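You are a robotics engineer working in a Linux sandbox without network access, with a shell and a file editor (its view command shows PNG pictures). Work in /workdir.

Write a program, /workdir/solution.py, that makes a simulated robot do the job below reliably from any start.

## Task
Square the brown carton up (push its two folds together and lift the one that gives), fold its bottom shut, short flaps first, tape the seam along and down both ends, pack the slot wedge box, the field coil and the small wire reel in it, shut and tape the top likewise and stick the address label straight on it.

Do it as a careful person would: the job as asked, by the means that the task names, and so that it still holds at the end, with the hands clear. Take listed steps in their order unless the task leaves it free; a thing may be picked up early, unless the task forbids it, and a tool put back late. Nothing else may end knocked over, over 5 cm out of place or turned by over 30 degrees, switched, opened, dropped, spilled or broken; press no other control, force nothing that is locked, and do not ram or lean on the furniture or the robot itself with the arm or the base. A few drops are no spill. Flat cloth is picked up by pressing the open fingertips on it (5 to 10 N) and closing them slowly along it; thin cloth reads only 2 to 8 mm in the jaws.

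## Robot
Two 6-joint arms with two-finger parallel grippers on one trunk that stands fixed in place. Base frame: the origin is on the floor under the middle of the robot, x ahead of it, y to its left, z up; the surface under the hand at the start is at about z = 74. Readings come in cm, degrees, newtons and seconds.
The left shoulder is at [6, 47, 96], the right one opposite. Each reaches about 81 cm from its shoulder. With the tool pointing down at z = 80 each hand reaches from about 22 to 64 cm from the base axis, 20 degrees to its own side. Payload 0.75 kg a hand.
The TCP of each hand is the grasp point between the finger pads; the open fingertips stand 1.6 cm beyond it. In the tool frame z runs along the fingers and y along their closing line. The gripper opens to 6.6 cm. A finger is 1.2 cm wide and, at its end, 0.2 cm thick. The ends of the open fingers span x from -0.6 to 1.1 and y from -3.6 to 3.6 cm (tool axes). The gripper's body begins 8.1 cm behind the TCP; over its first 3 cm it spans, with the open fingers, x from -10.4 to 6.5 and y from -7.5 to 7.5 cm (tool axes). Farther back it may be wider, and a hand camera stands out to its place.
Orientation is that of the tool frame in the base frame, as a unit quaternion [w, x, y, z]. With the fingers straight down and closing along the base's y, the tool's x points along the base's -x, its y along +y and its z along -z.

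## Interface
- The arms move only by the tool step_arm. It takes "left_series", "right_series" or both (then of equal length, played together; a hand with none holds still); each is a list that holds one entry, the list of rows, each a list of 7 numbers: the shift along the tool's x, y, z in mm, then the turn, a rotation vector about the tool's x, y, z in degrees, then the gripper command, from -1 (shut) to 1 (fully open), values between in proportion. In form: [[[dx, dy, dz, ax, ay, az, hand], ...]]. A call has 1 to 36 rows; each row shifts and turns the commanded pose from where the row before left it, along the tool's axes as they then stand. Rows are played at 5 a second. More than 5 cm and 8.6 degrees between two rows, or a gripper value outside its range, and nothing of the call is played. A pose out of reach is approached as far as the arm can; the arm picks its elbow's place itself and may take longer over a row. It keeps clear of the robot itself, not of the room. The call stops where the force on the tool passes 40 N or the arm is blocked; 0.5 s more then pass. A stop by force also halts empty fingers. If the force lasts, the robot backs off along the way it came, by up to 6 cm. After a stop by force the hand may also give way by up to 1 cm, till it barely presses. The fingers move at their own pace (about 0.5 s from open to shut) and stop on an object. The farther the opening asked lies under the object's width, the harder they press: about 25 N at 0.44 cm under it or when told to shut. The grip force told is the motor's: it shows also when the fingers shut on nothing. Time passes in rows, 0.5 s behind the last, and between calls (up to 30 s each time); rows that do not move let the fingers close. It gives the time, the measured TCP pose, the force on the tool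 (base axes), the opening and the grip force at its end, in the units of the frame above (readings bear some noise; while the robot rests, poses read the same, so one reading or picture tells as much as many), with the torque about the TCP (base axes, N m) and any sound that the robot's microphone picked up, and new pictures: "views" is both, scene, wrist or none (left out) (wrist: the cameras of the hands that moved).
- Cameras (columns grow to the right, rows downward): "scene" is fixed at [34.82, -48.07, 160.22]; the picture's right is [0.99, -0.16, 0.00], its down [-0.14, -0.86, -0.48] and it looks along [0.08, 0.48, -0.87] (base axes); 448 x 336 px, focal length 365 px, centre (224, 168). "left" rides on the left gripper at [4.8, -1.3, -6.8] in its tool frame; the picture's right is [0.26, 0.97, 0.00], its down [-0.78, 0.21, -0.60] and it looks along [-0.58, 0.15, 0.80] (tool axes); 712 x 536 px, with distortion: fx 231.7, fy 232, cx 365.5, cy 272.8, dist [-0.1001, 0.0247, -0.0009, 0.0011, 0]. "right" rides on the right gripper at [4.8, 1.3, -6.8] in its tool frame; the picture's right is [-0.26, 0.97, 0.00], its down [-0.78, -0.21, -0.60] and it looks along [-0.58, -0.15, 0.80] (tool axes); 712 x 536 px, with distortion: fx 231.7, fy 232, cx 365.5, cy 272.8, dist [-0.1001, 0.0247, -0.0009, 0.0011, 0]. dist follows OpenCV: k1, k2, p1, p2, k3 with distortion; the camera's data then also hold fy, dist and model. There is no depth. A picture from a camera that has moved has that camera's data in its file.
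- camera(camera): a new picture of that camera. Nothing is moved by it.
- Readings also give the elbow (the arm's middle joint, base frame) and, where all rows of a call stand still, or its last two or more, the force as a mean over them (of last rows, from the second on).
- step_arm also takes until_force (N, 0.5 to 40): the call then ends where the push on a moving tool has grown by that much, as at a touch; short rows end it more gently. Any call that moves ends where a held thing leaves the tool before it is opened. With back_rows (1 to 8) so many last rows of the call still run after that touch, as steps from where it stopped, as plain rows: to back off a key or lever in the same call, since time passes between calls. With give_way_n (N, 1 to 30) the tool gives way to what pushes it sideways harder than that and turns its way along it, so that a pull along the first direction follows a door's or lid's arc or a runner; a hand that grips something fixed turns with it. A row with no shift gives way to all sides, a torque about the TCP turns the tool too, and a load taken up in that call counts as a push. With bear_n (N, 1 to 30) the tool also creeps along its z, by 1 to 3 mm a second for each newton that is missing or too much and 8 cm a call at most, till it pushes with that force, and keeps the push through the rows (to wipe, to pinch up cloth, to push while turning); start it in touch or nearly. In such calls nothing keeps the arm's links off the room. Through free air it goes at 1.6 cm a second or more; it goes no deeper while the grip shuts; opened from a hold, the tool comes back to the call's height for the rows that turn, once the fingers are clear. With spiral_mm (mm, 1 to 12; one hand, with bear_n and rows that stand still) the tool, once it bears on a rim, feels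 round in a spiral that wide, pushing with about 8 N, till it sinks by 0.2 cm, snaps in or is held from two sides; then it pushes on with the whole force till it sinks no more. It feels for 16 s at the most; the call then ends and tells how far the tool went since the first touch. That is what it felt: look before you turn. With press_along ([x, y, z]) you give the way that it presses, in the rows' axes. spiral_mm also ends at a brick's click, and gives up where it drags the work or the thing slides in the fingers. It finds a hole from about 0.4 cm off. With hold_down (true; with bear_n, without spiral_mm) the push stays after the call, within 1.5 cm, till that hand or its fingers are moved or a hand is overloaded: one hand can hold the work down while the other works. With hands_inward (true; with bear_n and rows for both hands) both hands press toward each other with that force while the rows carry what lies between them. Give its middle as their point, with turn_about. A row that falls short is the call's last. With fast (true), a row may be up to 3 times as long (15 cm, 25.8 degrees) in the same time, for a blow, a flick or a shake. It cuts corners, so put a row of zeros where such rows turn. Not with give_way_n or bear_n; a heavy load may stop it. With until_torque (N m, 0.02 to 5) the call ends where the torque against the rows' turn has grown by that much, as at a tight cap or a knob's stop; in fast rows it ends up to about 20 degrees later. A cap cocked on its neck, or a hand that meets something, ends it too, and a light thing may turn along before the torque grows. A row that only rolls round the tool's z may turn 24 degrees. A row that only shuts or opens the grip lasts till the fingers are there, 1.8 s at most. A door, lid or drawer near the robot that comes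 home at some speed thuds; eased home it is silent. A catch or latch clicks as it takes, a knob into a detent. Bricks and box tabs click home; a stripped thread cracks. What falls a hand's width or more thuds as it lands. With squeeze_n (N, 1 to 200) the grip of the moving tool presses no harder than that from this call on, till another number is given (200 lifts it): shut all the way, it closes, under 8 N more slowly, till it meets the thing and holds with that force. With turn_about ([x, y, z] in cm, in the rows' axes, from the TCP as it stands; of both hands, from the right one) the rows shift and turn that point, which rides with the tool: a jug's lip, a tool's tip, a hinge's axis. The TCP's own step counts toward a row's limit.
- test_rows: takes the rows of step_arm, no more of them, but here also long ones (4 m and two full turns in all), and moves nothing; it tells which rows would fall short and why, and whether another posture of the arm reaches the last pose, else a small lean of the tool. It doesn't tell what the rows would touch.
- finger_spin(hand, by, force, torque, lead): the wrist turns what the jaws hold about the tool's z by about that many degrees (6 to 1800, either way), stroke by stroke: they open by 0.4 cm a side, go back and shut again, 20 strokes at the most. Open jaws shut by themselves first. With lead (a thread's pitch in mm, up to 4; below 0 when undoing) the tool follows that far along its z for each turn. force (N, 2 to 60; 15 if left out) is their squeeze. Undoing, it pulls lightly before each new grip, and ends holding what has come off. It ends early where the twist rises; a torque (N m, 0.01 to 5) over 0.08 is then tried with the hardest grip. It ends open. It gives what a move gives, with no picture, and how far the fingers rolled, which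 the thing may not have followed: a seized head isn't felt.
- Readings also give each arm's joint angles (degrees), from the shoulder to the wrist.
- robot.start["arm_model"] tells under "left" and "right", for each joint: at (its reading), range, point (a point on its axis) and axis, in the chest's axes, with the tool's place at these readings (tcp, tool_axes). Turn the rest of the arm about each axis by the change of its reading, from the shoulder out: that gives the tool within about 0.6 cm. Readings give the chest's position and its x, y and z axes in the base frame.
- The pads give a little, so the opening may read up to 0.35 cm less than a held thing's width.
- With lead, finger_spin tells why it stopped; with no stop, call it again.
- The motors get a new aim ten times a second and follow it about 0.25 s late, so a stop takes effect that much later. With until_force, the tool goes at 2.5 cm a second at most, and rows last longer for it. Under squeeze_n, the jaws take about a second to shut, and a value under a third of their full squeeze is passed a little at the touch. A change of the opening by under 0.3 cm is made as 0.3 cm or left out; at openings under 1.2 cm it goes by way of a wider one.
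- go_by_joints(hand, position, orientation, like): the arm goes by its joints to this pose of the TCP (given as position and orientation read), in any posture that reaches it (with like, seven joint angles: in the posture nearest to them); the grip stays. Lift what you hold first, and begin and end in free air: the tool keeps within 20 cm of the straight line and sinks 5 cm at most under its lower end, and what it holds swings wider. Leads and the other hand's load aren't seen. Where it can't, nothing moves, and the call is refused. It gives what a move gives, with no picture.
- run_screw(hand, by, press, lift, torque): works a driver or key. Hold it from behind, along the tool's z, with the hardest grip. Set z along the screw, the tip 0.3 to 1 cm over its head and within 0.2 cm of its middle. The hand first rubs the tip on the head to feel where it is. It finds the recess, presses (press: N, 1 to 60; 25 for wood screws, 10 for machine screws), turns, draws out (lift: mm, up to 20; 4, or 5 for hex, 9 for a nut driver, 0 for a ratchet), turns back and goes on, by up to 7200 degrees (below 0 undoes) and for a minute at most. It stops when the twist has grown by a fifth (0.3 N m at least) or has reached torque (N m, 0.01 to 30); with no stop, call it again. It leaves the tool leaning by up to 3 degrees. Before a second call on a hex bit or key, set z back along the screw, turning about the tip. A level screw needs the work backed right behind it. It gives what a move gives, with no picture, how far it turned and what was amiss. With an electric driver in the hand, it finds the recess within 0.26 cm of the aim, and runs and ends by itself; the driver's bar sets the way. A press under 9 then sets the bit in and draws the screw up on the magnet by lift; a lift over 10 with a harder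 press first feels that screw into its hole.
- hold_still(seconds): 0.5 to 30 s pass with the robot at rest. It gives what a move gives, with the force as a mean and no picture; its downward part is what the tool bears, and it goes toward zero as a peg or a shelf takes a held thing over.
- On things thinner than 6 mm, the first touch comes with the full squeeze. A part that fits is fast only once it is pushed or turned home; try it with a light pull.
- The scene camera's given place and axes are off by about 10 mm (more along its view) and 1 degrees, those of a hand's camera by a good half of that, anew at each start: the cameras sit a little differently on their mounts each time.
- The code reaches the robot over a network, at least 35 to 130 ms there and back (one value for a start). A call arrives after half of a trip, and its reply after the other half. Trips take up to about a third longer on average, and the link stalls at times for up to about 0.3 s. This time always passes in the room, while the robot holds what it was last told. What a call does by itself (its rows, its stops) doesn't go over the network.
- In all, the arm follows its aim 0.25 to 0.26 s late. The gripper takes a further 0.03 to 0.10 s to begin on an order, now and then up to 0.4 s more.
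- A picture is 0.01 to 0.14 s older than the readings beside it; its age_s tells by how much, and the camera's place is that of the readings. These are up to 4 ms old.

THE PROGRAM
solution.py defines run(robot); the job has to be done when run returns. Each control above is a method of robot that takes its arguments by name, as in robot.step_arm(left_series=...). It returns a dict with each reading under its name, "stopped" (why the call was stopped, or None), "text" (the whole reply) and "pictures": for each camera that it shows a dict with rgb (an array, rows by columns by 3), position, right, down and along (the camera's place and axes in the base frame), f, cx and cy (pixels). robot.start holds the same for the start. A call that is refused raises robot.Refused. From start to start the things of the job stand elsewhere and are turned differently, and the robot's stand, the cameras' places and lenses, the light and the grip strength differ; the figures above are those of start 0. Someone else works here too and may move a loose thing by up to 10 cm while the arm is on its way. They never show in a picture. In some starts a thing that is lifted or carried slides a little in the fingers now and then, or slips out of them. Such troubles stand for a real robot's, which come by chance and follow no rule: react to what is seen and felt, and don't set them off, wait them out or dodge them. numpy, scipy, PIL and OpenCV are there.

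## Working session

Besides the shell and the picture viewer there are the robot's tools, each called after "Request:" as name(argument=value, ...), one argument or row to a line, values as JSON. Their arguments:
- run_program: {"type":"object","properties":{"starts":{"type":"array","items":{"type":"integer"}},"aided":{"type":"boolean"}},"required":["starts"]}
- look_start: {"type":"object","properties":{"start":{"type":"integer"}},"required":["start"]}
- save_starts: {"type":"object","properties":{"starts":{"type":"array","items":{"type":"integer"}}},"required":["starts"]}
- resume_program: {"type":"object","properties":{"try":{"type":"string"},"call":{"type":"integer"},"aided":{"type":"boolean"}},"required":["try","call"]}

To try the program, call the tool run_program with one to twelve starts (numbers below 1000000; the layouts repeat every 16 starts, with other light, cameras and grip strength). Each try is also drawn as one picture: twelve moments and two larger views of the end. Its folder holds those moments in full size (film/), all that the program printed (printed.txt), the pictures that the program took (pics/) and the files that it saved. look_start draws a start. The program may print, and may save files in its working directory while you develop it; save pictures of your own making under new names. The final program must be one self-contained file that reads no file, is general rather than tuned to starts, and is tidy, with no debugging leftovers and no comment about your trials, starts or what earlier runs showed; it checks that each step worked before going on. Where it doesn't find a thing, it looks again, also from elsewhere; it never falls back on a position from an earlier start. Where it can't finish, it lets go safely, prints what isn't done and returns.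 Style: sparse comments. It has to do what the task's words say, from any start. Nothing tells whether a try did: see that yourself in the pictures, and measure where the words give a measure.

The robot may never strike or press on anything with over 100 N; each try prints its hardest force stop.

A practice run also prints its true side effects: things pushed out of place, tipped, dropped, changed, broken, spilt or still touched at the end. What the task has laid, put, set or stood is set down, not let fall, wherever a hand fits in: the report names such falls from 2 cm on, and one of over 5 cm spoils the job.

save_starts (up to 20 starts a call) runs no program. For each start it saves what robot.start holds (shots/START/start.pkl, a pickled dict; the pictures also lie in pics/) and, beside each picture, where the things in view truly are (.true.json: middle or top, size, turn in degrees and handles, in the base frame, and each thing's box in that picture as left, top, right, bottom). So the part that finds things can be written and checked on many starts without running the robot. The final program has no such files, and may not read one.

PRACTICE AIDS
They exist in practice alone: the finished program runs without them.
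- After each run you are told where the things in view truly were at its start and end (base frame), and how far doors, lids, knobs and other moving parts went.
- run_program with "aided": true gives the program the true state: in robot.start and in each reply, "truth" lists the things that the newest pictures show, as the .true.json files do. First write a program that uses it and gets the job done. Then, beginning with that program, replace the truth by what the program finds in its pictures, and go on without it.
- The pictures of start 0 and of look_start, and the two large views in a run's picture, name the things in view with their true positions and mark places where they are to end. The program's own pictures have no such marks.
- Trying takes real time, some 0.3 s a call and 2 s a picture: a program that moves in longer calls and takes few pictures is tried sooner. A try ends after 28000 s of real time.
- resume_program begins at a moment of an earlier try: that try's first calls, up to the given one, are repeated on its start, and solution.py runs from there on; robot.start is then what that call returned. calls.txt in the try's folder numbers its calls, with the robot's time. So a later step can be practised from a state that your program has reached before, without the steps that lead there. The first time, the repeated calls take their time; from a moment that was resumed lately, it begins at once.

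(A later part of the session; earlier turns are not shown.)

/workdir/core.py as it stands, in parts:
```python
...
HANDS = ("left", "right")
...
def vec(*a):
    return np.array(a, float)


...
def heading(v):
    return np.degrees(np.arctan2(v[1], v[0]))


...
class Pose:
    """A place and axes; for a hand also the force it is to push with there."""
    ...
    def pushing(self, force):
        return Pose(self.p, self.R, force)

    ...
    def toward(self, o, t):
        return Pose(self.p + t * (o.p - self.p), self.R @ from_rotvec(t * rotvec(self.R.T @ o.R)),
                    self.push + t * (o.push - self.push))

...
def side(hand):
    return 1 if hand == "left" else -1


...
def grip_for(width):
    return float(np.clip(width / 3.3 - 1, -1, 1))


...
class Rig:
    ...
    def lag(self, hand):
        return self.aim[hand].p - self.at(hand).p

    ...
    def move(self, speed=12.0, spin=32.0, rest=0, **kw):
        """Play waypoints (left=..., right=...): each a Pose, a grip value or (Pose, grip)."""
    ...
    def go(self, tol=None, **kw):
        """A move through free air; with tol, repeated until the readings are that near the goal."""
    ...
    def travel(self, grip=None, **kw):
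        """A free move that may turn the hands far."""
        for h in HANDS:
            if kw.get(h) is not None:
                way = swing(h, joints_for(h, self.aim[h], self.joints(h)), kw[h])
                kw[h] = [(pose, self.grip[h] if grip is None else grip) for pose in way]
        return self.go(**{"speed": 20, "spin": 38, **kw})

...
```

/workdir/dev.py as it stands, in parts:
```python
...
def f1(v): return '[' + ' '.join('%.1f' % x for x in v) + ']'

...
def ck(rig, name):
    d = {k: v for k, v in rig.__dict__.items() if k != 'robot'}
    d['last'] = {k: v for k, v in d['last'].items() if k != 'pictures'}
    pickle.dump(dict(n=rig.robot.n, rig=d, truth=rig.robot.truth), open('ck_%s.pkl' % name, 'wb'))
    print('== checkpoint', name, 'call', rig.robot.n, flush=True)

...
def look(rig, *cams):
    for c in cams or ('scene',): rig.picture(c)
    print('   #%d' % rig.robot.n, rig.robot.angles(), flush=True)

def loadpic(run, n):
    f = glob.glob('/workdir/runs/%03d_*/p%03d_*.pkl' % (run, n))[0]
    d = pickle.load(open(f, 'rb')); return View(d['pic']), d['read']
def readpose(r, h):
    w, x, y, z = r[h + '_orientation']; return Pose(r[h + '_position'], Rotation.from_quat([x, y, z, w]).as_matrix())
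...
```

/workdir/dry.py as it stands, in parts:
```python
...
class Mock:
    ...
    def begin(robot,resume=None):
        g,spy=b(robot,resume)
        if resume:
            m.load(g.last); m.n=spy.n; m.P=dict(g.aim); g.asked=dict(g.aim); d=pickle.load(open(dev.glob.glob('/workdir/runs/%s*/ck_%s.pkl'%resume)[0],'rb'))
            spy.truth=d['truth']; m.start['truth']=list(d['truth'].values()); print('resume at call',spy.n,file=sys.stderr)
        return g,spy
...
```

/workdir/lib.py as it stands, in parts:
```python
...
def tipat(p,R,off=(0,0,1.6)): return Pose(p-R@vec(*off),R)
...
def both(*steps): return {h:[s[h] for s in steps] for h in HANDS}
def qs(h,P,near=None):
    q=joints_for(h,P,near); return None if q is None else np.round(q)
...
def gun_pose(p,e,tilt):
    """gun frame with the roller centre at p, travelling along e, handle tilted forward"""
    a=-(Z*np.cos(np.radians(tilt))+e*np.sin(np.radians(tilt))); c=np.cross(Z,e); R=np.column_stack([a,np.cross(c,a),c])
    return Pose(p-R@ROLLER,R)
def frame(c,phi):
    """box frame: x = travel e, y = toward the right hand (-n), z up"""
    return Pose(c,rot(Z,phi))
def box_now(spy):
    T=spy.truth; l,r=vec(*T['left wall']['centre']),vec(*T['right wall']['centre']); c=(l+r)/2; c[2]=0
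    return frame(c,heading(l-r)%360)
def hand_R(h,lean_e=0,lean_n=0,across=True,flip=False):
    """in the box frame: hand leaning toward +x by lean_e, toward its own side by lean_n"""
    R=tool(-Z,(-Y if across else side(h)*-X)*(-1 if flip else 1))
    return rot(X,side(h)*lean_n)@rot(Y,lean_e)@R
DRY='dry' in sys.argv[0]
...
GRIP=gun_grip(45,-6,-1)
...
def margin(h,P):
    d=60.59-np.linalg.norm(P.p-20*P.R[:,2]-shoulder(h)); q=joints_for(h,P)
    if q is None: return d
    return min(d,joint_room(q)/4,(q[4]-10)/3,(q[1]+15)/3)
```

Request:
resume_program(
  try="036_start8",
  call=122,
  aided=true,
)

```text
start 8: the program ran to its end; ended at 181 s after 35 calls; force stops 0; side effects: none; picture: runs/039_start8/film.png
truly, at the start (base frame, cm): brown carton middle [46.4, 6.7, 74.2], turned -86.0 degrees; slot wedge box middle [42.7, 32.4, 76.1], turned -86.0 degrees; brown carton inside top [42.0, 6.4, 81.8], turned -86.0 degrees; field coil middle [51.3, 37.8, 76.2], turned -86.0 degrees; small wire reel middle [52.0, 28.0, 76.5], turned -86.0 degrees; address label middle [35.3, -33.2, 81.5], turned -82.0 degrees; packing board middle [47.5, 32.7, 74.3], turned -86.0 degrees; brown carton back bottom flap middle [38.6, -8.8, 75.1], turned to 0.0 degrees (shut 90.0, open 0.0); brown carton back wall middle [47.5, -8.2, 75.1], turned to 178.0 degrees (shut 90.0, open 0.0); brown carton front bottom flap middle [37.6, 6.1, 74.2], turned to 0.0 degrees (shut 90.0, open 0.0); brown carton left bottom flap middle [37.8, 9.2, 74.8], turned to 0.0 degrees (shut 90.0, open 0.0); brown carton left wall middle [46.2, 9.8, 74.8], turned to 2.0 degrees (shut 90.0, open 0.0); label feeder middle [38.6, -32.7, 77.7], turned -82.0 degrees; brown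 carton back top flap middle [56.4, -7.6, 75.1], turned to 0.0 degrees (shut 90.0, open 0.0); brown carton left top flap middle [54.7, 10.4, 74.8], turned to 0.0 degrees (shut 90.0, open 0.0); brown carton front top flap middle [55.3, 7.4, 74.2], turned to 0.0 degrees (shut 90.0, open 0.0)
truly, at the end (base frame, cm): brown carton middle [34.4, -2.6, 86.6], turned -27.0 degrees; slot wedge box middle [44.6, 35.0, 76.1], turned -96.0 degrees; brown carton inside top [37.9, 4.2, 91.1], turned -27.0 degrees; small wire reel middle [53.0, 29.1, 76.5], turned -97.0 degrees; address label middle [35.3, -33.2, 81.5], turned -82.0 degrees; brown carton back bottom flap middle [41.7, 10.2, 95.5], turned to 8.8 degrees (shut 90.0, open 0.0); brown carton front bottom flap middle [34.4, -2.5, 95.5], turned to 1.2 degrees (shut 90.0, open 0.0); brown carton left bottom flap middle [32.0, 7.1, 91.2], turned to 91.3 degrees (shut 90.0, open 0.0); brown carton back wall middle [42.0, 10.8, 86.6], turned to 92.6 degrees (shut 90.0, open 0.0); brown carton right bottom flap middle [44.4, 1.1, 91.4], turned to 89.3 degrees (shut 90.0, open 0.0); brown carton left wall middle [28.7, 9.0, 86.6], turned to 87.4 degrees (shut 90.0, open 0.0); brown carton right wall middle [47.7, -0.8, 86.6], turned to 87.4 degrees (shut 90.0, open 0.0); brown carton back top flap middle [41.8, 10.4, 77.8], turned to 5.5 degrees (shut 90.0, open 0.0); brown carton left top flap middle [28.7, 9.0, 78.1], turned to 0.4 degrees (shut 90.0, open 0.0); brown carton front top flap middle [34.4, -2.6, 77.8], turned to 0.7 degrees (shut 90.0, open 0.0); brown carton right top flap middle [47.6, -0.8, 78.1], turned to 1.0 degrees (shut 90.0, open 0.0)
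truly, parts that move: brown carton back bottom flap turns from 90 (shut) to 0 (open) degrees: 0 at the start, -4.3 to 27.6 on the way, 8.8 at the end; brown carton back wall turns from 90 (shut) to 0 (open) degrees: 178 at the start, 89 to 178 on the way, 92.6 at the end; brown carton front bottom flap turns from 90 (shut) to 0 (open) degrees: 0 at the start, 0 to 8.9 on the way, 1.2 at the end; brown carton left bottom flap turns from 90 (shut) to 0 (open) degrees: 0 at the start, 0 to 98.5 on the way, 91.3 at the end; brown carton left wall turns from 90 (shut) to 0 (open) degrees: 2 at the start, 2 to 91 on the way, 87.4 at the end; brown carton back top flap turns from 90 (shut) to 0 (open) degrees: 0 at the start, 0 to 18.7 on the way, 5.5 at the end; brown carton left top flap turns from 90 (shut) to 0 (open) degrees: 0 at the start, 0 to 0.4 on the way, 0.4 at the end; brown carton front top flap turns from 90 (shut) to 0 (open) degrees: 0 at the start, -5.4 to 0.9 on the way, 0.7 at the end

#133 mv t=162.2 | R[32.6 -7.2 97.9] F[-9 -14 -2] w6.6
   #134 babf=1.2 baw=92.6 frbf=7.4 lebf=89.8 lew=87.4 ribf=89.2 riw=87.4 | carton [33.4 -7.1 88.3] yaw -26 tilt 96
      [0.5 1.4 -0.5] [0.0 -0.0 0.1]
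#135 mv t=163.2 | R[33.3 -5.8 96.6] F[-10 -20 3] w6.6
   #136 babf=6.1 batf=6.3 baw=92.6 frbf=8.9 lebf=89.8 lew=87.4 ribf=89.2 riw=87.4 | carton [34.4 -5.8 88.8] yaw -26 tilt 99
      [0.9 2.9 -0.3] [0.1 -0.5 0.3]
#137 mv t=164.2 | R[33.9 -5.0 94.5] F[-13 -24 4] w6.6
   #138 babf=6.8 batf=13 baw=92.6 frbf=2.3 lebf=89.8 lew=87.4 ribf=89.2 riw=87.4 | carton [35.8 -4.6 87.9] yaw -25 tilt 96
      [1.3 4.0 -0.2] [0.3 -0.8 0.8]
#139 mv t=165.2 | R[34.2 -4.5 93.2] F[-5 -13 18] w6.6
   #140 babf=3.9 batf=18.7 baw=92.6 frbf=2.2 frtf=-1.7 lebf=89.8 lew=87.4 ribf=89.2 riw=87.4 | carton [36.3 -3.9 86.6] yaw -25 tilt 91
      [1.5 4.5 -0.2] [0.3 -0.8 0.4]
#141 mv t=166.4 | L[39.2 9.2 98.0] F[1 7 -1] w4.1
#142 mv t=167.5 | L[36.9 9.2 103.5] F[0 -1 -6] w4.0
   #143 baw=89 frbf=1.3 lebf=89.4 lew=91 ribf=88.9 ritf=1 riw=91 | carton [36.4 -2.9 86.6] yaw -24 tilt 90
#144 mv t=172.6 | L[40.2 9.4 103.6] F[-11 6 -3] w6.6
#145 mv t=173.7 | L[40.1 9.3 98.7] F[1 0 6] w6.6
#146 mv t=175.1 | L[37.7 5.2 97.6] F[-11 8 -2] w6.6
   #147 batf=5.3 baw=91.6 frbf=1.3 lebf=89.4 lew=88.4 ribf=88.9 ritf=1 riw=88.4 | carton [35.3 -1.7 86.6] yaw -27 tilt 90
      [-0.6 -1.2 0.2] [-0.2 -0.5 1.2]
#148 mv t=176.1 | L[37.3 4.0 96.5] F[-10 9 0] w6.6
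   #149 babf=3.3 batf=5 baw=92.6 frbf=1.3 lebf=89.4 lew=87.4 ribf=88.9 ritf=1 riw=87.4 | carton [35.0 -2.7 86.6] yaw -25 tilt 90
      [-0.4 -0.4 0.3] [-0.2 -0.5 1.2]
#150 mv t=177.1 | L[37.5 3.0 95.5] F[3 1 13] w6.6
   #151 babf=11.6 batf=4.9 baw=92.6 frbf=1.3 lebf=89.4 lew=87.4 ribf=88.9 ritf=1 riw=87.4 | carton [35.0 -2.7 86.6] yaw -25 tilt 90
      [0.1 0.2 -0.3] [-0.2 -0.6 1.2]
#152 mv t=178.3 | L[37.5 2.6 93.7] F[6 -3 16] w6.6
   #153 babf=27.6 batf=6.9 baw=92.1 frbf=1.3 lebf=95 lew=87.9 ribf=89.5 ritf=1 riw=87.9 | carton [35.0 -2.5 86.7] yaw -26 tilt 90
      [0.3 0.3 -0.2] [-0.2 -0.6 1.2]
#154 mv t=179.9 | L[38.8 5.9 98.2] F[1 -1 -6] w6.6 | R[32.7 -6.9 98.7] F[7 10 -1] w6.6
   #155 babf=8.8 batf=5.5 baw=92.6 frbf=1.2 lebf=91.3 lew=87.4 ribf=89.3 ritf=1 riw=87.4 | carton [34.4 -2.6 86.6] yaw -27 tilt 90
#156 mv t=181.1 | L[38.9 10.9 102.1] F[12 -9 0] w6.6 | R[32.7 -12.0 102.8] F[7 10 1] w6.6
   #157 babf=8.8 batf=5.5 baw=92.6 frbf=1.2 lebf=91.3 lew=87.4 ribf=89.3 ritf=1 riw=87.4 | carton [34.4 -2.6 86.6] yaw -27 tilt 90
== checkpoint b call 157
```

```bash
cd /workdir; grep -v "^#.*camera" runs/039_start8/printed.txt | head -40
```

```text
#123 mv t=145.9 | L[41.2 2.5 103.9] F[-12 16 -8] w4.0 | R[36.1 -12.3 103.3] F[12 12 3] w4.0
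#124 mv t=147.6 | L[41.2 2.7 97.4] F[13 -17 1] w4.0 | R[36.0 -12.3 97.9] F[2 0 5] w4.0
#125 mv t=148.3 | L[41.1 2.5 98.0] F[0 0 -6] w4.0
#126 mv t=149.7 | L[41.3 2.6 98.4] F[-4 6 -7] w0.2 | R[36.0 -12.2 97.9] F[-3 -5 3] w0.2
#127 mv t=151.7 | L[37.4 6.3 98.0] F[2 -1 5] w0.2 | R[35.9 -9.3 98.0] F[2 -1 8] w0.2
#128 mv t=153.1 | L[38.1 7.8 98.3] F[10 -10 8] w0.2 | R[35.9 -9.2 97.9] F[2 1 4] w3.9
#129 mv t=154.2 | R[35.8 -9.2 104.0] F[-12 -13 -6] w3.9
   #130 babf=-4.3 baw=92.6 frbf=1.3 lebf=89.8 lew=87.4 ribf=89.3 ritf=1 riw=87.4 | carton [33.0 -7.9 87.3] yaw -25 tilt 93
== checkpoint a call 130
[36.5 -1.   0. ] 154.75600099746458
#131 mv t=159.6 | R[31.2 -10.5 103.8] F[8 10 3] w6.6
#132 mv t=160.8 | R[30.9 -10.4 98.6] F[1 1 5] w6.6
#133 mv t=162.2 | R[32.6 -7.2 97.9] F[-9 -14 -2] w6.6
   #134 babf=1.2 baw=92.6 frbf=7.4 lebf=89.8 lew=87.4 ribf=89.2 riw=87.4 | carton [33.4 -7.1 88.3] yaw -26 tilt 96
      [0.5 1.4 -0.5] [0.0 -0.0 0.1]
#135 mv t=163.2 | R[33.3 -5.8 96.6] F[-10 -20 3] w6.6
   #136 babf=6.1 batf=6.3 baw=92.6 frbf=8.9 lebf=89.8 lew=87.4 ribf=89.2 riw=87.4 | carton [34.4 -5.8 88.8] yaw -26 tilt 99
      [0.9 2.9 -0.3] [0.1 -0.5 0.3]
#137 mv t=164.2 | R[33.9 -5.0 94.5] F[-13 -24 4] w6.6
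   #138 babf=6.8 batf=13 baw=92.6 frbf=2.3 lebf=89.8 lew=87.4 ribf=89.2 riw=87.4 | carton [35.8 -4.6 87.9] yaw -25 tilt 96
      [1.3 4.0 -0.2] [0.3 -0.8 0.8]
#139 mv t=165.2 | R[34.2 -4.5 93.2] F[-5 -13 18] w6.6
   #140 babf=3.9 batf=18.7 baw=92.6 frbf=2.2 frtf=-1.7 lebf=89.8 lew=87.4 ribf=89.2 riw=87.4 | carton [36.3 -3.9 86.6] yaw -25 tilt 91
      [1.5 4.5 -0.2] [0.3 -0.8 0.4]
#141 mv t=166.4 | L[39.2 9.2 98.0] F[1 7 -1] w4.1
#142 mv t=167.5 | L[36.9 9.2 103.5] F[0 -1 -6] w4.0
   #143 baw=89 frbf=1.3 lebf=89.4 lew=91 ribf=88.9 ritf=1 riw=91 | carton [36.4 -2.9 86.6] yaw -24 tilt 90
#144 mv t=172.6 | L[40.2 9.4 103.6] F[-11 6 -3] w6.6
#145 mv t=173.7 | L[40.1 9.3 98.7] F[1 0 6] w6.6
#146 mv t=175.1 | L[37.7 5.2 97.6] F[-11 8 -2] w6.6
   #147 batf=5.3 baw=91.6 frbf=1.3 lebf=89.4 lew=88.4 ribf=88.9 ritf=1 riw=88.4 | carton [35.3 -1.7 86.6] yaw -27 tilt 90
      [-0.6 -1.2 0.2] [-0.2 -0.5 1.2]
#148 mv t=176.1 | L[37.3 4.0 96.5] F[-10 9 0] w6.6
   #149 babf=3.3 batf=5 baw=92.6 frbf=1.3 lebf=89.4 lew=87.4 ribf=88.9 ritf=1 riw=87.4 | carton [35.0 -2.7 86.6] yaw -25 tilt 90
      [-0.4 -0.4 0.3] [-0.2 -0.5 1.2]
#150 mv t=177.1 | L[37.5 3.0 95.5] F[3 1 13] w6.6
   #151 babf=11.6 batf=4.9 baw=92.6 frbf=1.3 lebf=89.4 lew=87.4 ribf=88.9 ritf=1 riw=87.4 | carton [35.0 -2.7 86.6] yaw -25 tilt 90
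      [0.1 0.2 -0.3] [-0.2 -0.6 1.2]
#152 mv t=178.3 | L[37.5 2.6 93.7] F[6 -3 16] w6.6
   #153 babf=27.6 batf=6.9 baw=92.1 frbf=1.3 lebf=95 lew=87.9 ribf=89.5 ritf=1 riw=87.9 | carton [35.0 -2.5 86.7] yaw -26 tilt 90
```

```bash
cd /workdir; ls runs/036_start8 | head -30; head -16 runs/036_start8/printed.txt; cat runs/034_start8/printed.txt | head -30; ls old* exps* 2>/dev/null; python3 - <<EOF
from lib import *
for r,n in ((36,118),(36,120),(36,116)):
    try:
        v,rd=loadpic(r,n)
        B=frame((38.5,-4.8,0),142)
        for h in HANDS:
            P=B.inv()@readpose(rd,h); print(n,h,f1(P.p),np.round(P.R[:,2],2),np.round(P.R[:,1],2),rd[h+'_joint angles'])
    except Exception as e: print(e)
EOF
```

```text
calls.txt
ck_a.pkl
ck_b.pkl
film
film.png
p115_scene.pkl
p119_scene.pkl
p122_scene.pkl
p126_scene.pkl
p128_scene.pkl
p130_scene.pkl
p132_scene.pkl
p134_scene.pkl
p136_scene.pkl
p138_scene.pkl
p141_scene.pkl
p142_left.pkl
pics
printed.txt
solution.py
[38.2 -4.2  0. ] 142.43140797117252
#113 mv t=131.9 | L[30.8 1.6 102.2] F[5 -11 -0] w6.6 | R[45.1 -9.7 103.0] F[-14 -13 -7] w6.6
#114 mv t=134.4 | L[31.4 1.1 90.5] F[1 -2 5] w6.6 | R[45.0 -9.5 90.3] F[3 2 8] w6.6
   #115 babf=1 batf=1 baw=90.2 frbf=1.4 frtf=1.1 lebf=105.9 lew=89.8 ribf=121.6 ritf=1 riw=89.8 | carton [33.5 -10.3 86.6] yaw -38 tilt 90
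#116 mv t=135.9 | L[30.9 1.3 90.2] F[5 -10 3] w3.9 | R[45.8 -10.0 90.2] F[3 3 2] w4.1 stopped in row 2 (left hand): the held thing left the tool; the commanded pose is now the measured one
#117 mv t=137.5 | L[30.2 1.9 89.9] F[3 -7 3] w2.3 | R[46.2 -10.4 90.3] F[4 4 0] w2.5 stopped in row 3 (left hand): the held thing left the tool; the commanded pose is now the measured one
#118 mv t=138.7 | L[29.7 2.0 89.7] F[5 -8 4] w1.3 | R[46.9 -11.0 90.3] F[4 5 4] w1.3 stopped in row 3 (left hand): the held thing left the tool; the commanded pose is now the measured one
   #119 babf=1 baw=94.2 frbf=1.4 lebf=164 lew=85.8 ribf=162.7 ritf=1 riw=85.8 | carton [33.5 -10.7 86.6] yaw -37 tilt 90
#120 mv t=139.9 | L[31.2 1.1 89.6] F[-5 11 0] w6.6 | R[44.9 -9.7 89.7] F[18 17 1] w6.5
#121 mv t=141.7 | L[31.3 1.1 101.7] F[-3 4 -5] w6.6 | R[44.8 -9.6 102.9] F[-14 -14 -6] w6.5
   #122 baw=92.6 frbf=1.3 lebf=98.5 lew=87.4 ribf=99.3 ritf=1 riw=87.4 | carton [33.6 -10.7 86.6] yaw -38 tilt 90
[38.5 -4.9  0. ] 142.21902082486966
== checkpoint a call 122
#123 mv t=145.5 | L[40.1 2.9 103.5] F[10 -16 4] w6.6 | R[36.3 -16.4 103.8] F[9 8 3] w6.5
#124 mv t=146.7 | L[39.7 2.7 98.9] F[2 -0 4] w6.6 | R[36.2 -16.4 98.6] F[1 2 5] w0.0
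#125 mv t=147.6 | L[38.5 1.0 98.5] F[-8 13 -4] w6.6 | R[37.3 -14.8 98.7] F[-8 -8 -4] w0.0
[35.2 -1.   0. ] 106.90515809863567
#106 mv t=117.3 | L[41.0 5.1 103.6] F[-12 12 -7] w4.0 | R[29.1 -7.0 103.3] F[-7 -10 -6] w4.0
#107 mv t=118.8 | L[41.0 5.0 97.6] F[3 -2 4] w4.0 | R[29.2 -6.8 97.8] F[1 2 4] w4.0
#108 mv t=120.2 | L[41.3 5.3 97.5] F[5 -4 6] w0.2 | R[29.1 -6.9 97.7] F[1 1 7] w0.2
#109 mv t=123.6 | L[38.4 4.6 97.6] F[5 -5 4] w0.2 | R[36.3 -12.5 98.2] F[5 4 10] w0.2
#110 mv t=125.0 | L[38.0 4.3 97.5] F[-2 6 -1] w3.9 | R[36.3 -12.5 98.0] F[1 1 4] w3.9
#111 mv t=126.2 | L[37.9 4.2 104.1] F[-9 14 -6] w3.9 | R[36.5 -12.5 103.7] F[-1 -2 -6] w3.9
   #112 babf=1 batf=1.1 baw=90.3 frbf=1.4 frtf=1 lebf=66.7 lew=89.7 ribf=66.1 ritf=1 riw=89.7 | carton [33.5 -10.3 86.6] yaw -38 tilt 90
== checkpoint a call 112
[38.2 -4.2  0. ] 142.43140797117252
#113 mv t=131.9 | L[30.8 1.6 102.2] F[5 -10 0] w6.6 | R[45.1 -9.7 103.0] F[-14 -14 -7] w6.6
#114 mv t=134.6 | L[31.4 1.2 90.4] F[0 -1 6] w6.6 | R[45.0 -9.4 90.3] F[2 2 7] w6.6
   #115 babf=1 batf=1 baw=90.4 frbf=1.4 lebf=106.7 lew=89.6 ribf=121.1 ritf=1 riw=89.6 | carton [33.5 -10.3 86.6] yaw -38 tilt 90
#116 mv t=135.7 | L[31.0 1.5 90.2] F[9 -15 -1] w3.9 | R[45.8 -10.0 90.2] F[-14 -12 -0] w4.1
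#117 mv t=136.8 | L[30.1 2.1 89.9] F[8 -15 -1] w2.1 | R[46.4 -10.4 90.2] F[-15 -13 -0] w2.1
   #118 babf=1 baw=93.9 frbf=1.4 lebf=146.2 lew=86.1 ribf=150.5 ritf=1 riw=86.1 | carton [33.4 -10.2 86.6] yaw -37 tilt 90
#119 mv t=138.4 | L[31.3 0.9 90.5] F[-8 12 -0] w6.6 | R[44.9 -9.4 89.7] F[16 15 2] w6.6
#120 mv t=140.2 | L[31.3 1.1 102.9] F[-4 7 -6] w6.6 | R[44.9 -9.4 102.5] F[-14 -14 -6] w6.6
   #121 baw=92.5 frbf=1.4 lebf=85.9 lew=87.5 ribf=84.6 ritf=1 riw=87.5 | carton [33.8 -10.5 86.6] yaw -37 tilt 90
[38.7 -4.6  0. ] 142.59464336859145
#122 mv t=145.7 | L[43.7 5.1 103.8] F[-14 12 -5] w0.0 | R[34.0 -14.1 103.6] F[10 8 3] w0.0
#123 mv t=146.8 | L[43.7 5.0 97.9] F[10 -7 3] w0.0 | R[33.6 -14.0 98.7] F[1 2 5] w0.0
#124 mv t=149.2 | L[38.4 -1.8 93.9] F[1 -2 4] w0.0 | R[38.5 -7.9 93.4] F[2 0 5] w0.0
   #125 babf=6 batf=-1.3 baw=92.5 frbf=41.5 frtf=1.5 lebf=88.5 lew=87.5 ribf=87.4 ritf=1 riw=87.5 | carton [31.3 -16.5 86.6] yaw -28 tilt 90
#126 mv t=150.6 | L[38.8 -1.7 103.2] F[-13 14 -6] w0.0 | R[38.6 -8.0 102.5] F[1 2 -7] w0.0
   #127 babf=6 batf=-1.3 baw=92.5 frbf=41.4 frtf=1.5 lebf=88.5 lew=87.5 ribf=87.4 ritf=1 riw=87.5 | carton [31.3 -16.5 86.6] yaw -28 tilt 90
== checkpoint b call 127
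list index out of range
list index out of range
list index out of range
```

```bash
cd /workdir; cat >> lib.py <<EOF
def arc(B,h,top,ang,r=5.2,out=0,e=0,lean=35):
    a=np.radians(ang); F=4*min(1,ang/30)+(3 if ang>85 else 0)
    n=vec(0,side(h)*np.cos(a),-np.sin(a)); p=vec(e,-side(h)*(7.4-r*np.sin(a)),top-.2+r*np.cos(a))-(.6+out)*n
    return (B@tipat(p,hand_R(h,0,lean,across=False))).pushing(B.R@n*F)
def gunat(B,x,z,tilt,y=0): return gun_pose(B@vec(x,y,z),B.R[:,0],tilt)@GRIP
EOF
python3 - <<EOF
from lib import *
res=[]
for phi in range(135,166,5):
  best=[]
  for cx in (34,35.5,37,38.5,40):
    for cy in (-8,-6,-4,-2,0,2):
      B=frame((cx,cy,0),phi); m={}
      for top in (91.9,84.5):
        def put(k,h,P): m[k]=min(m.get(k,99),margin(h,P))
        for h in HANDS:
            for e,z in ((10.4,top-2),(8,top+9)): put('crease'+h[0],h,B@Pose((side(h)*e,0,z),hand_R(h,0,0,across=False)))
            for a in (0,45,95): put('arc'+h[0],h,arc(B,h,top,a,out=2*(a==0),lean=30))
            put('wedge'+h[0],h,B@Pose((0,-side(h)*3,top),hand_R(h,0,10,across=False)))
        for x,z,t in ((-13.5,-5.5,0),(-12,3,0),(0,1,10),(11,1,35),(11.5,-5.5,50),(13,-6,20)): put('gun','right',gunat(B,x,top+z,t))
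        put('hold','left',B@tipat(vec(3,0,top),hand_R('left',35,0)))
      best.append((min(m.values()),cx,cy,m))
  best.sort(key=lambda b:-b[0])
  for b in best[:2]: print(phi,'%.1f'%b[0],b[1:3],{k:round(v,1) for k,v in b[3].items()})
EOF
```

```text
135 0.1 (35.5, -4) {'creasel': np.float64(3.6), 'arcl': np.float64(0.1), 'wedgel': np.float64(0.9), 'creaser': np.float64(3.6), 'arcr': np.float64(3.7), 'wedger': 10.2, 'gun': np.float64(0.2), 'hold': np.float64(4.8)}
135 0.1 (34, -4) {'creasel': np.float64(4.2), 'arcl': np.float64(1.2), 'wedgel': np.float64(1.8), 'creaser': np.float64(4.5), 'arcr': np.float64(3.3), 'wedger': 10.5, 'gun': np.float64(0.1), 'hold': np.float64(4.8)}
140 2.3 (34, -4) {'creasel': np.float64(4.0), 'arcl': np.float64(2.9), 'wedgel': np.float64(2.3), 'creaser': np.float64(3.9), 'arcr': np.float64(3.0), 'wedger': 10.5, 'gun': np.float64(2.9), 'hold': np.float64(6.0)}
140 1.5 (35.5, -4) {'creasel': np.float64(3.4), 'arcl': np.float64(1.8), 'wedgel': np.float64(1.5), 'creaser': np.float64(2.9), 'arcr': np.float64(3.5), 'wedger': 10.2, 'gun': np.float64(3.1), 'hold': np.float64(5.9)}
145 2.8 (34, -4) {'creasel': np.float64(3.7), 'arcl': np.float64(4.2), 'wedgel': np.float64(2.8), 'creaser': np.float64(3.2), 'arcr': np.float64(2.9), 'wedger': 10.6, 'gun': np.float64(5.8), 'hold': np.float64(7.3)}
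145 2.0 (35.5, -4) {'creasel': np.float64(3.1), 'arcl': np.float64(3.2), 'wedgel': np.float64(2.0), 'creaser': np.float64(2.3), 'arcr': np.float64(3.4), 'wedger': 10.2, 'gun': np.float64(6.0), 'hold': np.float64(7.2)}
150 2.6 (34, -4) {'creasel': np.float64(3.4), 'arcl': np.float64(5.4), 'wedgel': np.float64(3.3), 'creaser': np.float64(2.6), 'arcr': np.float64(2.9), 'wedger': 10.6, 'gun': np.float64(5.8), 'hold': np.float64(8.7)}
150 1.7 (34, -6) {'creasel': np.float64(1.7), 'arcl': np.float64(4.0), 'wedgel': np.float64(1.7), 'creaser': np.float64(3.9), 'arcr': np.float64(1.9), 'wedger': 11.2, 'gun': np.float64(4.7), 'hold': 8.9}
155 2.0 (34, -4) {'creasel': np.float64(3.0), 'arcl': np.float64(6.5), 'wedgel': np.float64(3.8), 'creaser': np.float64(2.0), 'arcr': np.float64(3.1), 'wedger': 10.5, 'gun': np.float64(5.7), 'hold': 9.3}
155 1.3 (34, -6) {'creasel': np.float64(1.3), 'arcl': np.float64(5.1), 'wedgel': np.float64(2.2), 'creaser': np.float64(3.3), 'arcr': np.float64(2.1), 'wedger': 11.2, 'gun': np.float64(4.6), 'hold': 8.5}
160 1.4 (34, -4) {'creasel': np.float64(2.5), 'arcl': np.float64(7.6), 'wedgel': np.float64(4.3), 'creaser': np.float64(1.4), 'arcr': np.float64(3.4), 'wedger': 10.5, 'gun': np.float64(4.8), 'hold': 8.9}
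160 0.9 (34, -6) {'creasel': np.float64(0.9), 'arcl': np.float64(6.2), 'wedgel': np.float64(2.6), 'creaser': np.float64(2.7), 'arcr': np.float64(2.5), 'wedger': 11.1, 'gun': np.float64(4.6), 'hold': 8.1}
165 0.8 (34, -4) {'creasel': np.float64(2.1), 'arcl': 8.3, 'wedgel': np.float64(4.7), 'creaser': np.float64(0.8), 'arcr': np.float64(3.9), 'wedger': 10.4, 'gun': np.float64(3.3), 'hold': 8.4}
165 0.4 (34, -6) {'creasel': np.float64(0.4), 'arcl': np.float64(7.2), 'wedgel': np.float64(3.1), 'creaser': np.float64(2.2), 'arcr': np.float64(3.0), 'wedger': 11.1, 'gun': np.float64(3.7), 'hold': 7.6}
```

```bash
cd /workdir
cat > exp.py <<EOF
from lib import *
def run(robot):
    g,spy=begin(robot,('021','b')); top=91.9
    B=box_now(spy); print(B.p,heading(B.R[:,0]))
    def pin(B,z): return {h:B@Pose((side(h)*4,-side(h)*7.4,z),hand_R(h,side(h)*15,0)) for h in HANDS}
    g.go(**{h:Pose((*g.aim[h].p[:2],max(g.aim[h].p[2],103)),g.aim[h].R) for h in HANDS})
    g.travel(grip=.2,**pin(B,103.5)); g.go(tol=.3,**pin(B,97.8),speed=7)
    g.move(left=-1.,right=-1.,rest=3)
    T=frame((35.5,-4,0),147)
    g.move(speed=8,spin=20,**both(pin(B,98.8),*[pin(B.toward(T,t),98.8) for t in (.33,.66,1)],pin(T,97.8)))
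    g.move(left=.2,right=.2,rest=2); g.go(**pin(T,104)); look(g)
    ck(g,'a')
    B=T if DRY else box_now(spy); print(B.p,heading(B.R[:,0]))
    def S(e,z,w=6.6,lean=0,F=0):
        return {h:((B@tipat(vec(side(h)*(e+w/2),0,top+z),hand_R(h,0,lean,across=False))).pushing(B.R@vec(-side(h)*F,0,-F)),grip_for(w)) for h in HANDS}
    def SA(a,r=4.9):
        t=np.radians(a); return S(10.15-r*np.sin(t)+.9*np.cos(t),-.4+r*np.cos(t)+.3*np.sin(t),lean=8*max(0,1-a/60),F=1.5*min(1,a/20))
    g.travel(grip=1.,**{h:p[0] for h,p in S(12.6,8.5,lean=14).items()})
    g.go(tol=.3,**S(12.6,4.5,lean=8))
    for a in (20,45,70,95):
        g.move(speed=7,**both(SA(a-12),SA(a))); look(g)
    g.move(speed=6,**S(5.3,-3.6)); look(g)
    for w,e in ((4,7.2),(2.3,8.6),(1.0,9.7)): g.move(speed=4,**S(e,-3.6,w),rest=1)
    look(g)
    g.move(**S(5.3,-3.4),rest=1); g.go(**S(5.5,8.5)); look(g)
    ck(g,'b')
    B=T if DRY else box_now(spy); print(B.p,heading(B.R[:,0]))
    def W(z): return B@tipat(vec(0,3,top+z),hand_R('right',0,0,across=False))
    g.travel(left=arc(B,'left',top,0,out=2.5,lean=30)+5*Z)
    g.go(left=arc(B,'left',top,0,out=2.5,lean=30),right=W(6),tol=.4)
    g.move(right=W(-2.2),speed=6); look(g)
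    h='left'
    for a in (20,45,70,97):
        g.move(speed=7,left=[arc(B,h,top,a-12,lean=30),arc(B,h,top,a,lean=30)]); look(g); print('     ',f1(B.R.T@g.lag('left')),f1(B.R.T@g.lag('right')))
        if a==45: ck(g,'c')
EOF
python3 dry.py 8
```

```text
dry ok: calls 124 rows 127resume at call 85
```

```bash
cd /workdir; python3 - <<EOF
from lib import *
B=frame((35.5,-4,0),147); top=91.9
for h in HANDS:
  for flip in (False,True):
    print(h,flip,[qs(h,B@tipat(vec(0,-side(h)*n,top+z),hand_R(h,0,lean,across=False,flip=flip))) for n,z,lean in ((3,-2,0),(10,5,30),(2,0,30),(2,0,45))])
print(qs('left',B@tipat(vec(3,0,top),hand_R('left',35,0))),qs('left',B@tipat(vec(3,0,top),hand_R('left',35,0,flip=True))))
print(hand_R('left',0,0))
for x,z,t in ((-13.5,-5.5,0),(-12,3,0),(0,1,10),(11,1,35),(11.5,-5.5,50),(13,-6,20)):
    P=gunat(B,x,top+z,t); print(x,z,t,qs('right',P),f1(P.p),f1(P.p-20*P.R[:,2]), f1(B.inv()@P.p),np.round(B.R.T@P.R[:,0],1))
EOF
```

```text
left False [array([ 57.,  54.,  31.,   0.,  95., -66.]), array([ 39.,  37.,  54.,  30.,  86., -85.]), array([ 48.,  42.,  55.,  30.,  77., -81.]), array([ 43.,  41.,  63.,  47.,  73., -93.])]
left True [array([ 57.,  54.,  31.,   0.,  95., 114.]), array([39., 37., 54., 30., 86., 95.]), array([48., 42., 55., 30., 77., 99.]), array([43., 41., 63., 47., 73., 87.])]
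right False [array([55., 30., 75.,  0., 75., -2.]), array([ 55.,  -5., 116.,   2.,  39.,  -4.]), array([ 55.,  13., 104.,   2.,  34.,  -3.]), array([ 55.,   9., 117.,   9.,   9., -11.])]
right True [array([ 55.,  30.,  75.,   0.,  75., 178.]), array([ 55.,  -5., 116.,   2.,  39., 176.]), array([ 55.,  13., 104.,   2.,  34., 177.]), array([ 55.,   9., 117.,   9.,   9., 169.])]
[ 69.  25.  87. -30.  42.  53.] [  69.   25.   87.  -30.   42. -127.]
[[ 1.  0.  0.]
 [ 0. -1.  0.]
 [ 0.  0. -1.]]
-13.5 -5.5 0 [ 31.  13.  84.  26.  45. -38.] [49.7 -13.2 106.6] [42.0 -25.1 120.7] [-16.9 -0.0 106.6] [-0.   0.7 -0.7]
-12 3 0 [ 33.  12.  69.  19.  59. -28.] [48.4 -12.4 115.1] [40.7 -24.2 129.2] [-15.4 -0.0 115.1] [-0.   0.7 -0.7]
0 1 10 [ 59.   4.  83. -11.  49.   2.] [35.4 -3.9 113.3] [25.6 -14.4 127.3] [0.2 -0.0 113.3] [-0.1  0.7 -0.7]
11 1 35 [ 92.  21.  67. -51.  71.  28.] [18.9 6.8 111.3] [4.4 -0.7 122.9] [19.8 -0.0 111.3] [-0.4  0.7 -0.6]
11.5 -5.5 50 [ 99.  34.  68. -65.  75.  37.] [14.7 9.5 101.9] [-2.1 3.5 111.0] [24.8 -0.0 101.9] [-0.5  0.7 -0.5]
13 -6 20 [ 85.  15.  83. -43.  53.  37.] [21.5 5.1 106.0] [9.7 -4.1 119.3] [16.7 -0.0 106.0] [-0.2  0.7 -0.7]
```

```bash
cd /workdir; python3 - <<EOF
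s=open('lib.py').read()
s=s.replace("hand_R(h,0,lean,across=False))).pushing(B.R@n*F)","hand_R(h,0,lean,across=False,flip=h=='left'))).pushing(B.R@n*F)")
open('lib.py','w').write(s)
s=open('exp.py').read()
i=s.index("    def W(z)")
s=s[:i]+'''    def W(z): return B@tipat(vec(0,-2.2,top+z),hand_R('left',0,7,across=False,flip=True))
    h='right'
    g.travel(right=arc(B,h,top,0,out=2.5)+5*Z)
    g.travel(left=W(10))
    g.go(right=arc(B,h,top,0,out=2.5),left=W(6),tol=.4)
    g.move(left=W(-2.2),speed=6); look(g)
    for a in (20,45,70,97):
        g.move(speed=7,right=[arc(B,h,top,a-12),arc(B,h,top,a)]); look(g); print('     ',f1(B.R.T@g.lag('left')),f1(B.R.T@g.lag('right')))
    h='left'
    g.go(left=W(10)); look(g); g.go(left=arc(B,h,top,0,out=2.5,lean=30)+5*Z); g.go(left=arc(B,h,top,0,out=2.5,lean=30))
    for a in (20,45,70,92):
        g.move(speed=7,left=[arc(B,h,top,a-12,lean=30),arc(B,h,top,a,lean=30)]); look(g); print('     ',f1(B.R.T@g.lag('left')),f1(B.R.T@g.lag('right')))
    g.go(speed=8,**{h:[arc(B,h,top,70,out=.5),arc(B,h,top,45,out=2.5).pushing(0*Z)] for h in HANDS}); look(g)
    g.go(**{h:g.aim[h]+vec(0,side(h)*5,4) for h in HANDS}); look(g)
    ck(g,'c')
'''
open('exp.py','w').write(s)
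EOF
python3 dry.py 8
```

```text
resume at call 85
Traceback (most recent call last):
  File "/workdir/dry.py", line 56, in <module>
    with contextlib.redirect_stdout(io.StringIO() if len(sys.argv)<3 else sys.stdout): exp.run(m)
                                                                                       ~~~~~~~^^^
  File "/workdir/exp.py", line 31, in run
    g.travel(left=W(10))
    ~~~~~~~~^^^^^^^^^^^^
  File "/workdir/core.py", line 300, in travel
    way = swing(h, joints_for(h, self.aim[h], self.joints(h)), kw[h])
  File "/workdir/core.py", line 150, in swing
    raise Failed(f"the {hand} hand cannot reach {np.round(goal.p)}")
core.Failed: the left hand cannot reach [ 37.  -2. 103.]
```

```bash
cd /workdir; python3 - <<EOF
s=open('exp.py').read()
s=s.replace("hand_R(h,0,lean,across=False))).pushing(B.R@vec(-side","hand_R(h,0,lean,across=False,flip=h=='left'))).pushing(B.R@vec(-side")
s=s.replace("hand_R('left',0,7,across","hand_R('left',0,8+1.2*max(z,0),across").replace("W(10)","W(9)").replace("left=W(6)","left=W(4)")
open('exp.py','w').write(s)
EOF
python3 dry.py 8
```

```text
resume at call 85
Traceback (most recent call last):
  File "/workdir/dry.py", line 56, in <module>
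    with contextlib.redirect_stdout(io.StringIO() if len(sys.argv)<3 else sys.stdout): exp.run(m)
                                                                                       ~~~~~~~^^^
  File "/workdir/exp.py", line 31, in run
    g.travel(left=W(9))
    ~~~~~~~~^^^^^^^^^^^
  File "/workdir/core.py", line 300, in travel
    way = swing(h, joints_for(h, self.aim[h], self.joints(h)), kw[h])
  File "/workdir/core.py", line 150, in swing
    raise Failed(f"the {hand} hand cannot reach {np.round(goal.p)}")
core.Failed: the left hand cannot reach [ 37.  -2. 102.]
```

```bash
cd /workdir; python3 - <<EOF
s=open('exp.py').read()
s=s.replace("hand_R('left',0,8+1.2*max(z,0),across","hand_R('left',5+1.5*max(z,0),8+max(z,0),across")
open('exp.py','w').write(s)
EOF
python3 dry.py 8
```

```text
dry ok: calls 141 rows 166resume at call 85
```

Request:
resume_program(
  try="021_start8",
  call=85,
  aided=true,
)

```text
start 8: the program ran to its end; ended at 145 s after 57 calls; force stops 1, the hardest at 40 N; side effects: none; picture: runs/040_start8/film.png
truly, at the start (base frame, cm): brown carton middle [46.4, 6.7, 74.2], turned -86.0 degrees; slot wedge box middle [42.7, 32.4, 76.1], turned -86.0 degrees; brown carton inside top [42.0, 6.4, 81.8], turned -86.0 degrees; field coil middle [51.3, 37.8, 76.2], turned -86.0 degrees; small wire reel middle [52.0, 28.0, 76.5], turned -86.0 degrees; address label middle [35.3, -33.2, 81.5], turned -82.0 degrees; packing board middle [47.5, 32.7, 74.3], turned -86.0 degrees; brown carton back bottom flap middle [38.6, -8.8, 75.1], turned to 0.0 degrees (shut 90.0, open 0.0); brown carton back wall middle [47.5, -8.2, 75.1], turned to 178.0 degrees (shut 90.0, open 0.0); brown carton front bottom flap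 middle [37.6, 6.1, 74.2], turned to 0.0 degrees (shut 90.0, open 0.0); brown carton left bottom flap middle [37.8, 9.2, 74.8], turned to 0.0 degrees (shut 90.0, open 0.0); brown carton left wall middle [46.2, 9.8, 74.8], turned to 2.0 degrees (shut 90.0, open 0.0); label feeder middle [38.6, -32.7, 77.7], turned -82.0 degrees; brown carton back top flap middle [56.4, -7.6, 75.1], turned to 0.0 degrees (shut 90.0, open 0.0); brown carton left top flap middle [54.7, 10.4, 74.8], turned to 0.0 degrees (shut 90.0, open 0.0); brown carton front top flap middle [55.3, 7.4, 74.2], turned to 0.0 degrees (shut 90.0, open 0.0)
truly, at the end (base frame, cm): brown carton middle [35.6, -4.8, 86.6], turned -33.0 degrees; slot wedge box middle [44.6, 35.0, 76.1], turned -96.0 degrees; brown carton inside top [39.8, 1.6, 91.1], turned -33.0 degrees; field coil middle [54.0, 38.8, 76.2], turned -96.0 degrees; small wire reel middle [53.0, 29.1, 76.5], turned -97.0 degrees; address label middle [35.3, -33.2, 81.5], turned -82.0 degrees; brown carton back bottom flap middle [44.5, 7.5, 95.5], turned to 1.5 degrees (shut 90.0, open 0.0); brown carton front bottom flap middle [35.5, -4.9, 95.5], turned to -1.3 degrees (shut 90.0, open 0.0); brown carton left bottom flap middle [34.3, 5.1, 91.1], turned to 92.6 degrees (shut 90.0, open 0.0); brown carton right bottom flap middle [45.9, -2.3, 91.2], turned to 92.4 degrees (shut 90.0, open 0.0); brown carton back wall middle [44.6, 7.6, 86.6], turned to 92.6 degrees (shut 90.0, open 0.0); brown carton left wall middle [31.2, 7.3, 86.6], turned to 87.4 degrees (shut 90.0, open 0.0); brown carton right wall middle [49.0, -4.5, 86.6], turned to 87.4 degrees (shut 90.0, open 0.0); brown carton back top flap middle [44.6, 7.6, 77.8], turned to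 0.6 degrees (shut 90.0, open 0.0); brown carton left top flap middle [31.2, 7.3, 78.2], turned to 0.4 degrees (shut 90.0, open 0.0); brown carton front top flap middle [35.6, -4.8, 77.8], turned to 0.2 degrees (shut 90.0, open 0.0)
truly, parts that move: brown carton back bottom flap turns from 90 (shut) to 0 (open) degrees: 0 at the start, -4.2 to 3 on the way, 1.5 at the end; brown carton back wall turns from 90 (shut) to 0 (open) degrees: 178 at the start, 45 to 178 on the way, 92.6 at the end; brown carton front bottom flap turns from 90 (shut) to 0 (open) degrees: 0 at the start, -5.4 to 3.4 on the way, -1.3 at the end; brown carton left bottom flap turns from 90 (shut) to 0 (open) degrees: 0 at the start, -4.6 to 171 on the way, 92.6 at the end; brown carton left wall turns from 90 (shut) to 0 (open) degrees: 2 at the start, 2 to 135.1 on the way, 87.4 at the end; brown carton back top flap turns from 90 (shut) to 0 (open) degrees: 0 at the start, -0.2 to 1.7 on the way, 0.6 at the end; brown carton left top flap turns from 90 (shut) to 0 (open) degrees: 0 at the start, 0 to 0.5 on the way, 0.4 at the end; brown carton front top flap turns from 90 (shut) to 0 (open) degrees: 0 at the start, -1.1 to 2.1 on the way, 0.2 at the end
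1.2 riw=87.4 | carton [33.0 -8.6 87.5] yaw -35 tilt 93
      [0.1 0.2 -0.3] [0.1 0.0 0.2]
#121 mv t=131.2 | R[34.0 -8.3 96.7] F[-6 -10 0] w6.6
   #122 babf=-1.4 batf=1.5 baw=92.6 lebf=101.1 lew=87.4 ribf=106.6 ritf=1.2 riw=87.4 | carton [34.1 -6.7 87.6] yaw -35 tilt 94
      [0.2 0.5 -0.3] [0.0 -0.2 0.4]
#123 mv t=132.2 | R[34.8 -7.3 94.6] F[-8 -12 0] w6.6
   #124 babf=-1.4 batf=1.7 baw=92.6 frbf=-1.4 frtf=-1.1 lebf=97.3 lew=87.4 ribf=102.4 ritf=1.2 riw=87.4 | carton [35.1 -5.4 86.6] yaw -35 tilt 90
      [0.2 0.6 -0.3] [0.1 -0.4 0.8]
#125 mv t=133.2 | R[34.9 -7.0 91.9] F[0 1 5] w6.6
   #126 babf=-1.4 batf=1.2 baw=92.5 frbf=-4.7 lebf=96.9 lew=87.5 ribf=102.5 ritf=1.2 riw=87.5 | carton [35.2 -5.1 86.6] yaw -35 tilt 90
      [0.2 0.5 -0.3] [0.0 -0.6 1.1]
#127 mv t=134.8 | L[38.0 -1.8 95.2] F[-6 9 -5] w6.6 stopped in row 5 (left hand): the force on the tool passed its limit at 40 N (the readings are from after the stop) (hand on the other arm); the comma
   #128 babf=-1.4 baw=92.6 frbf=-1.3 lebf=92.9 lew=87.4 ribf=93.1 ritf=1.2 riw=87.4 | carton [35.2 -5.1 86.6] yaw -34 tilt 90
#129 mv t=136.6 | L[43.6 5.0 102.9] F[-14 12 -5] w6.6
#130 mv t=137.6 | L[43.2 5.1 98.2] F[18 -15 2] w6.6
#131 mv t=138.9 | L[39.6 1.0 98.4] F[-14 14 -4] w6.6
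   #132 babf=-1.4 baw=92.6 frbf=-1.3 lebf=92.9 lew=87.4 ribf=93.1 ritf=1.2 riw=87.4 | carton [35.6 -4.8 86.6] yaw -33 tilt 90
      [-0.6 -1.4 -0.2] [-0.1 -0.4 0.6]
#133 mv t=140.0 | L[38.5 -0.6 96.9] F[-5 6 -0] w6.6
   #134 babf=-1.4 baw=92.6 frbf=-1.3 lebf=92.9 lew=87.4 ribf=93.1 ritf=1.2 riw=87.4 | carton [35.6 -4.8 86.6] yaw -33 tilt 90
      [-0.6 -1.3 0.3] [-0.1 -0.4 0.6]
#135 mv t=141.0 | L[38.3 -1.3 95.1] F[2 -2 4] w6.6
   #136 babf=-1.4 baw=92.6 frbf=-1.3 lebf=92.9 lew=87.4 ribf=93.1 ritf=1.2 riw=87.4 | carton [35.6 -4.8 86.6] yaw -33 tilt 90
      [-0.4 -0.6 0.3] [-0.1 -0.4 0.7]
#137 mv t=142.0 | L[38.4 -1.3 92.9] F[3 -4 8] w6.6
   #138 babf=2.9 baw=92.6 frbf=-1.3 lebf=97 lew=87.4 ribf=97.8 ritf=1.2 riw=87.4 | carton [35.6 -4.8 86.6] yaw -33 tilt 90
      [-0.3 0.0 0.6] [-0.1 -0.4 0.7]
#139 mv t=143.6 | L[40.9 1.9 98.8] F[9 -9 -2] w6.6 | R[33.2 -9.5 99.3] F[6 10 -1] w6.6
   #140 babf=1.5 baw=92.6 frbf=-1.3 lebf=92.6 lew=87.4 ribf=92.4 ritf=1.2 riw=87.4 | carton [35.6 -4.8 86.6] yaw -33 tilt 90
#141 mv t=144.8 | L[40.9 6.9 102.6] F[16 -12 2] w6.6 | R[33.3 -14.6 103.5] F[7 9 0] w6.6
   #142 babf=1.5 baw=92.6 frbf=-1.3 lebf=92.6 lew=87.4 ribf=92.4 riw=87.4 | carton [35.6 -4.8 86.6] yaw -33 tilt 90
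== checkpoint c call 142
```

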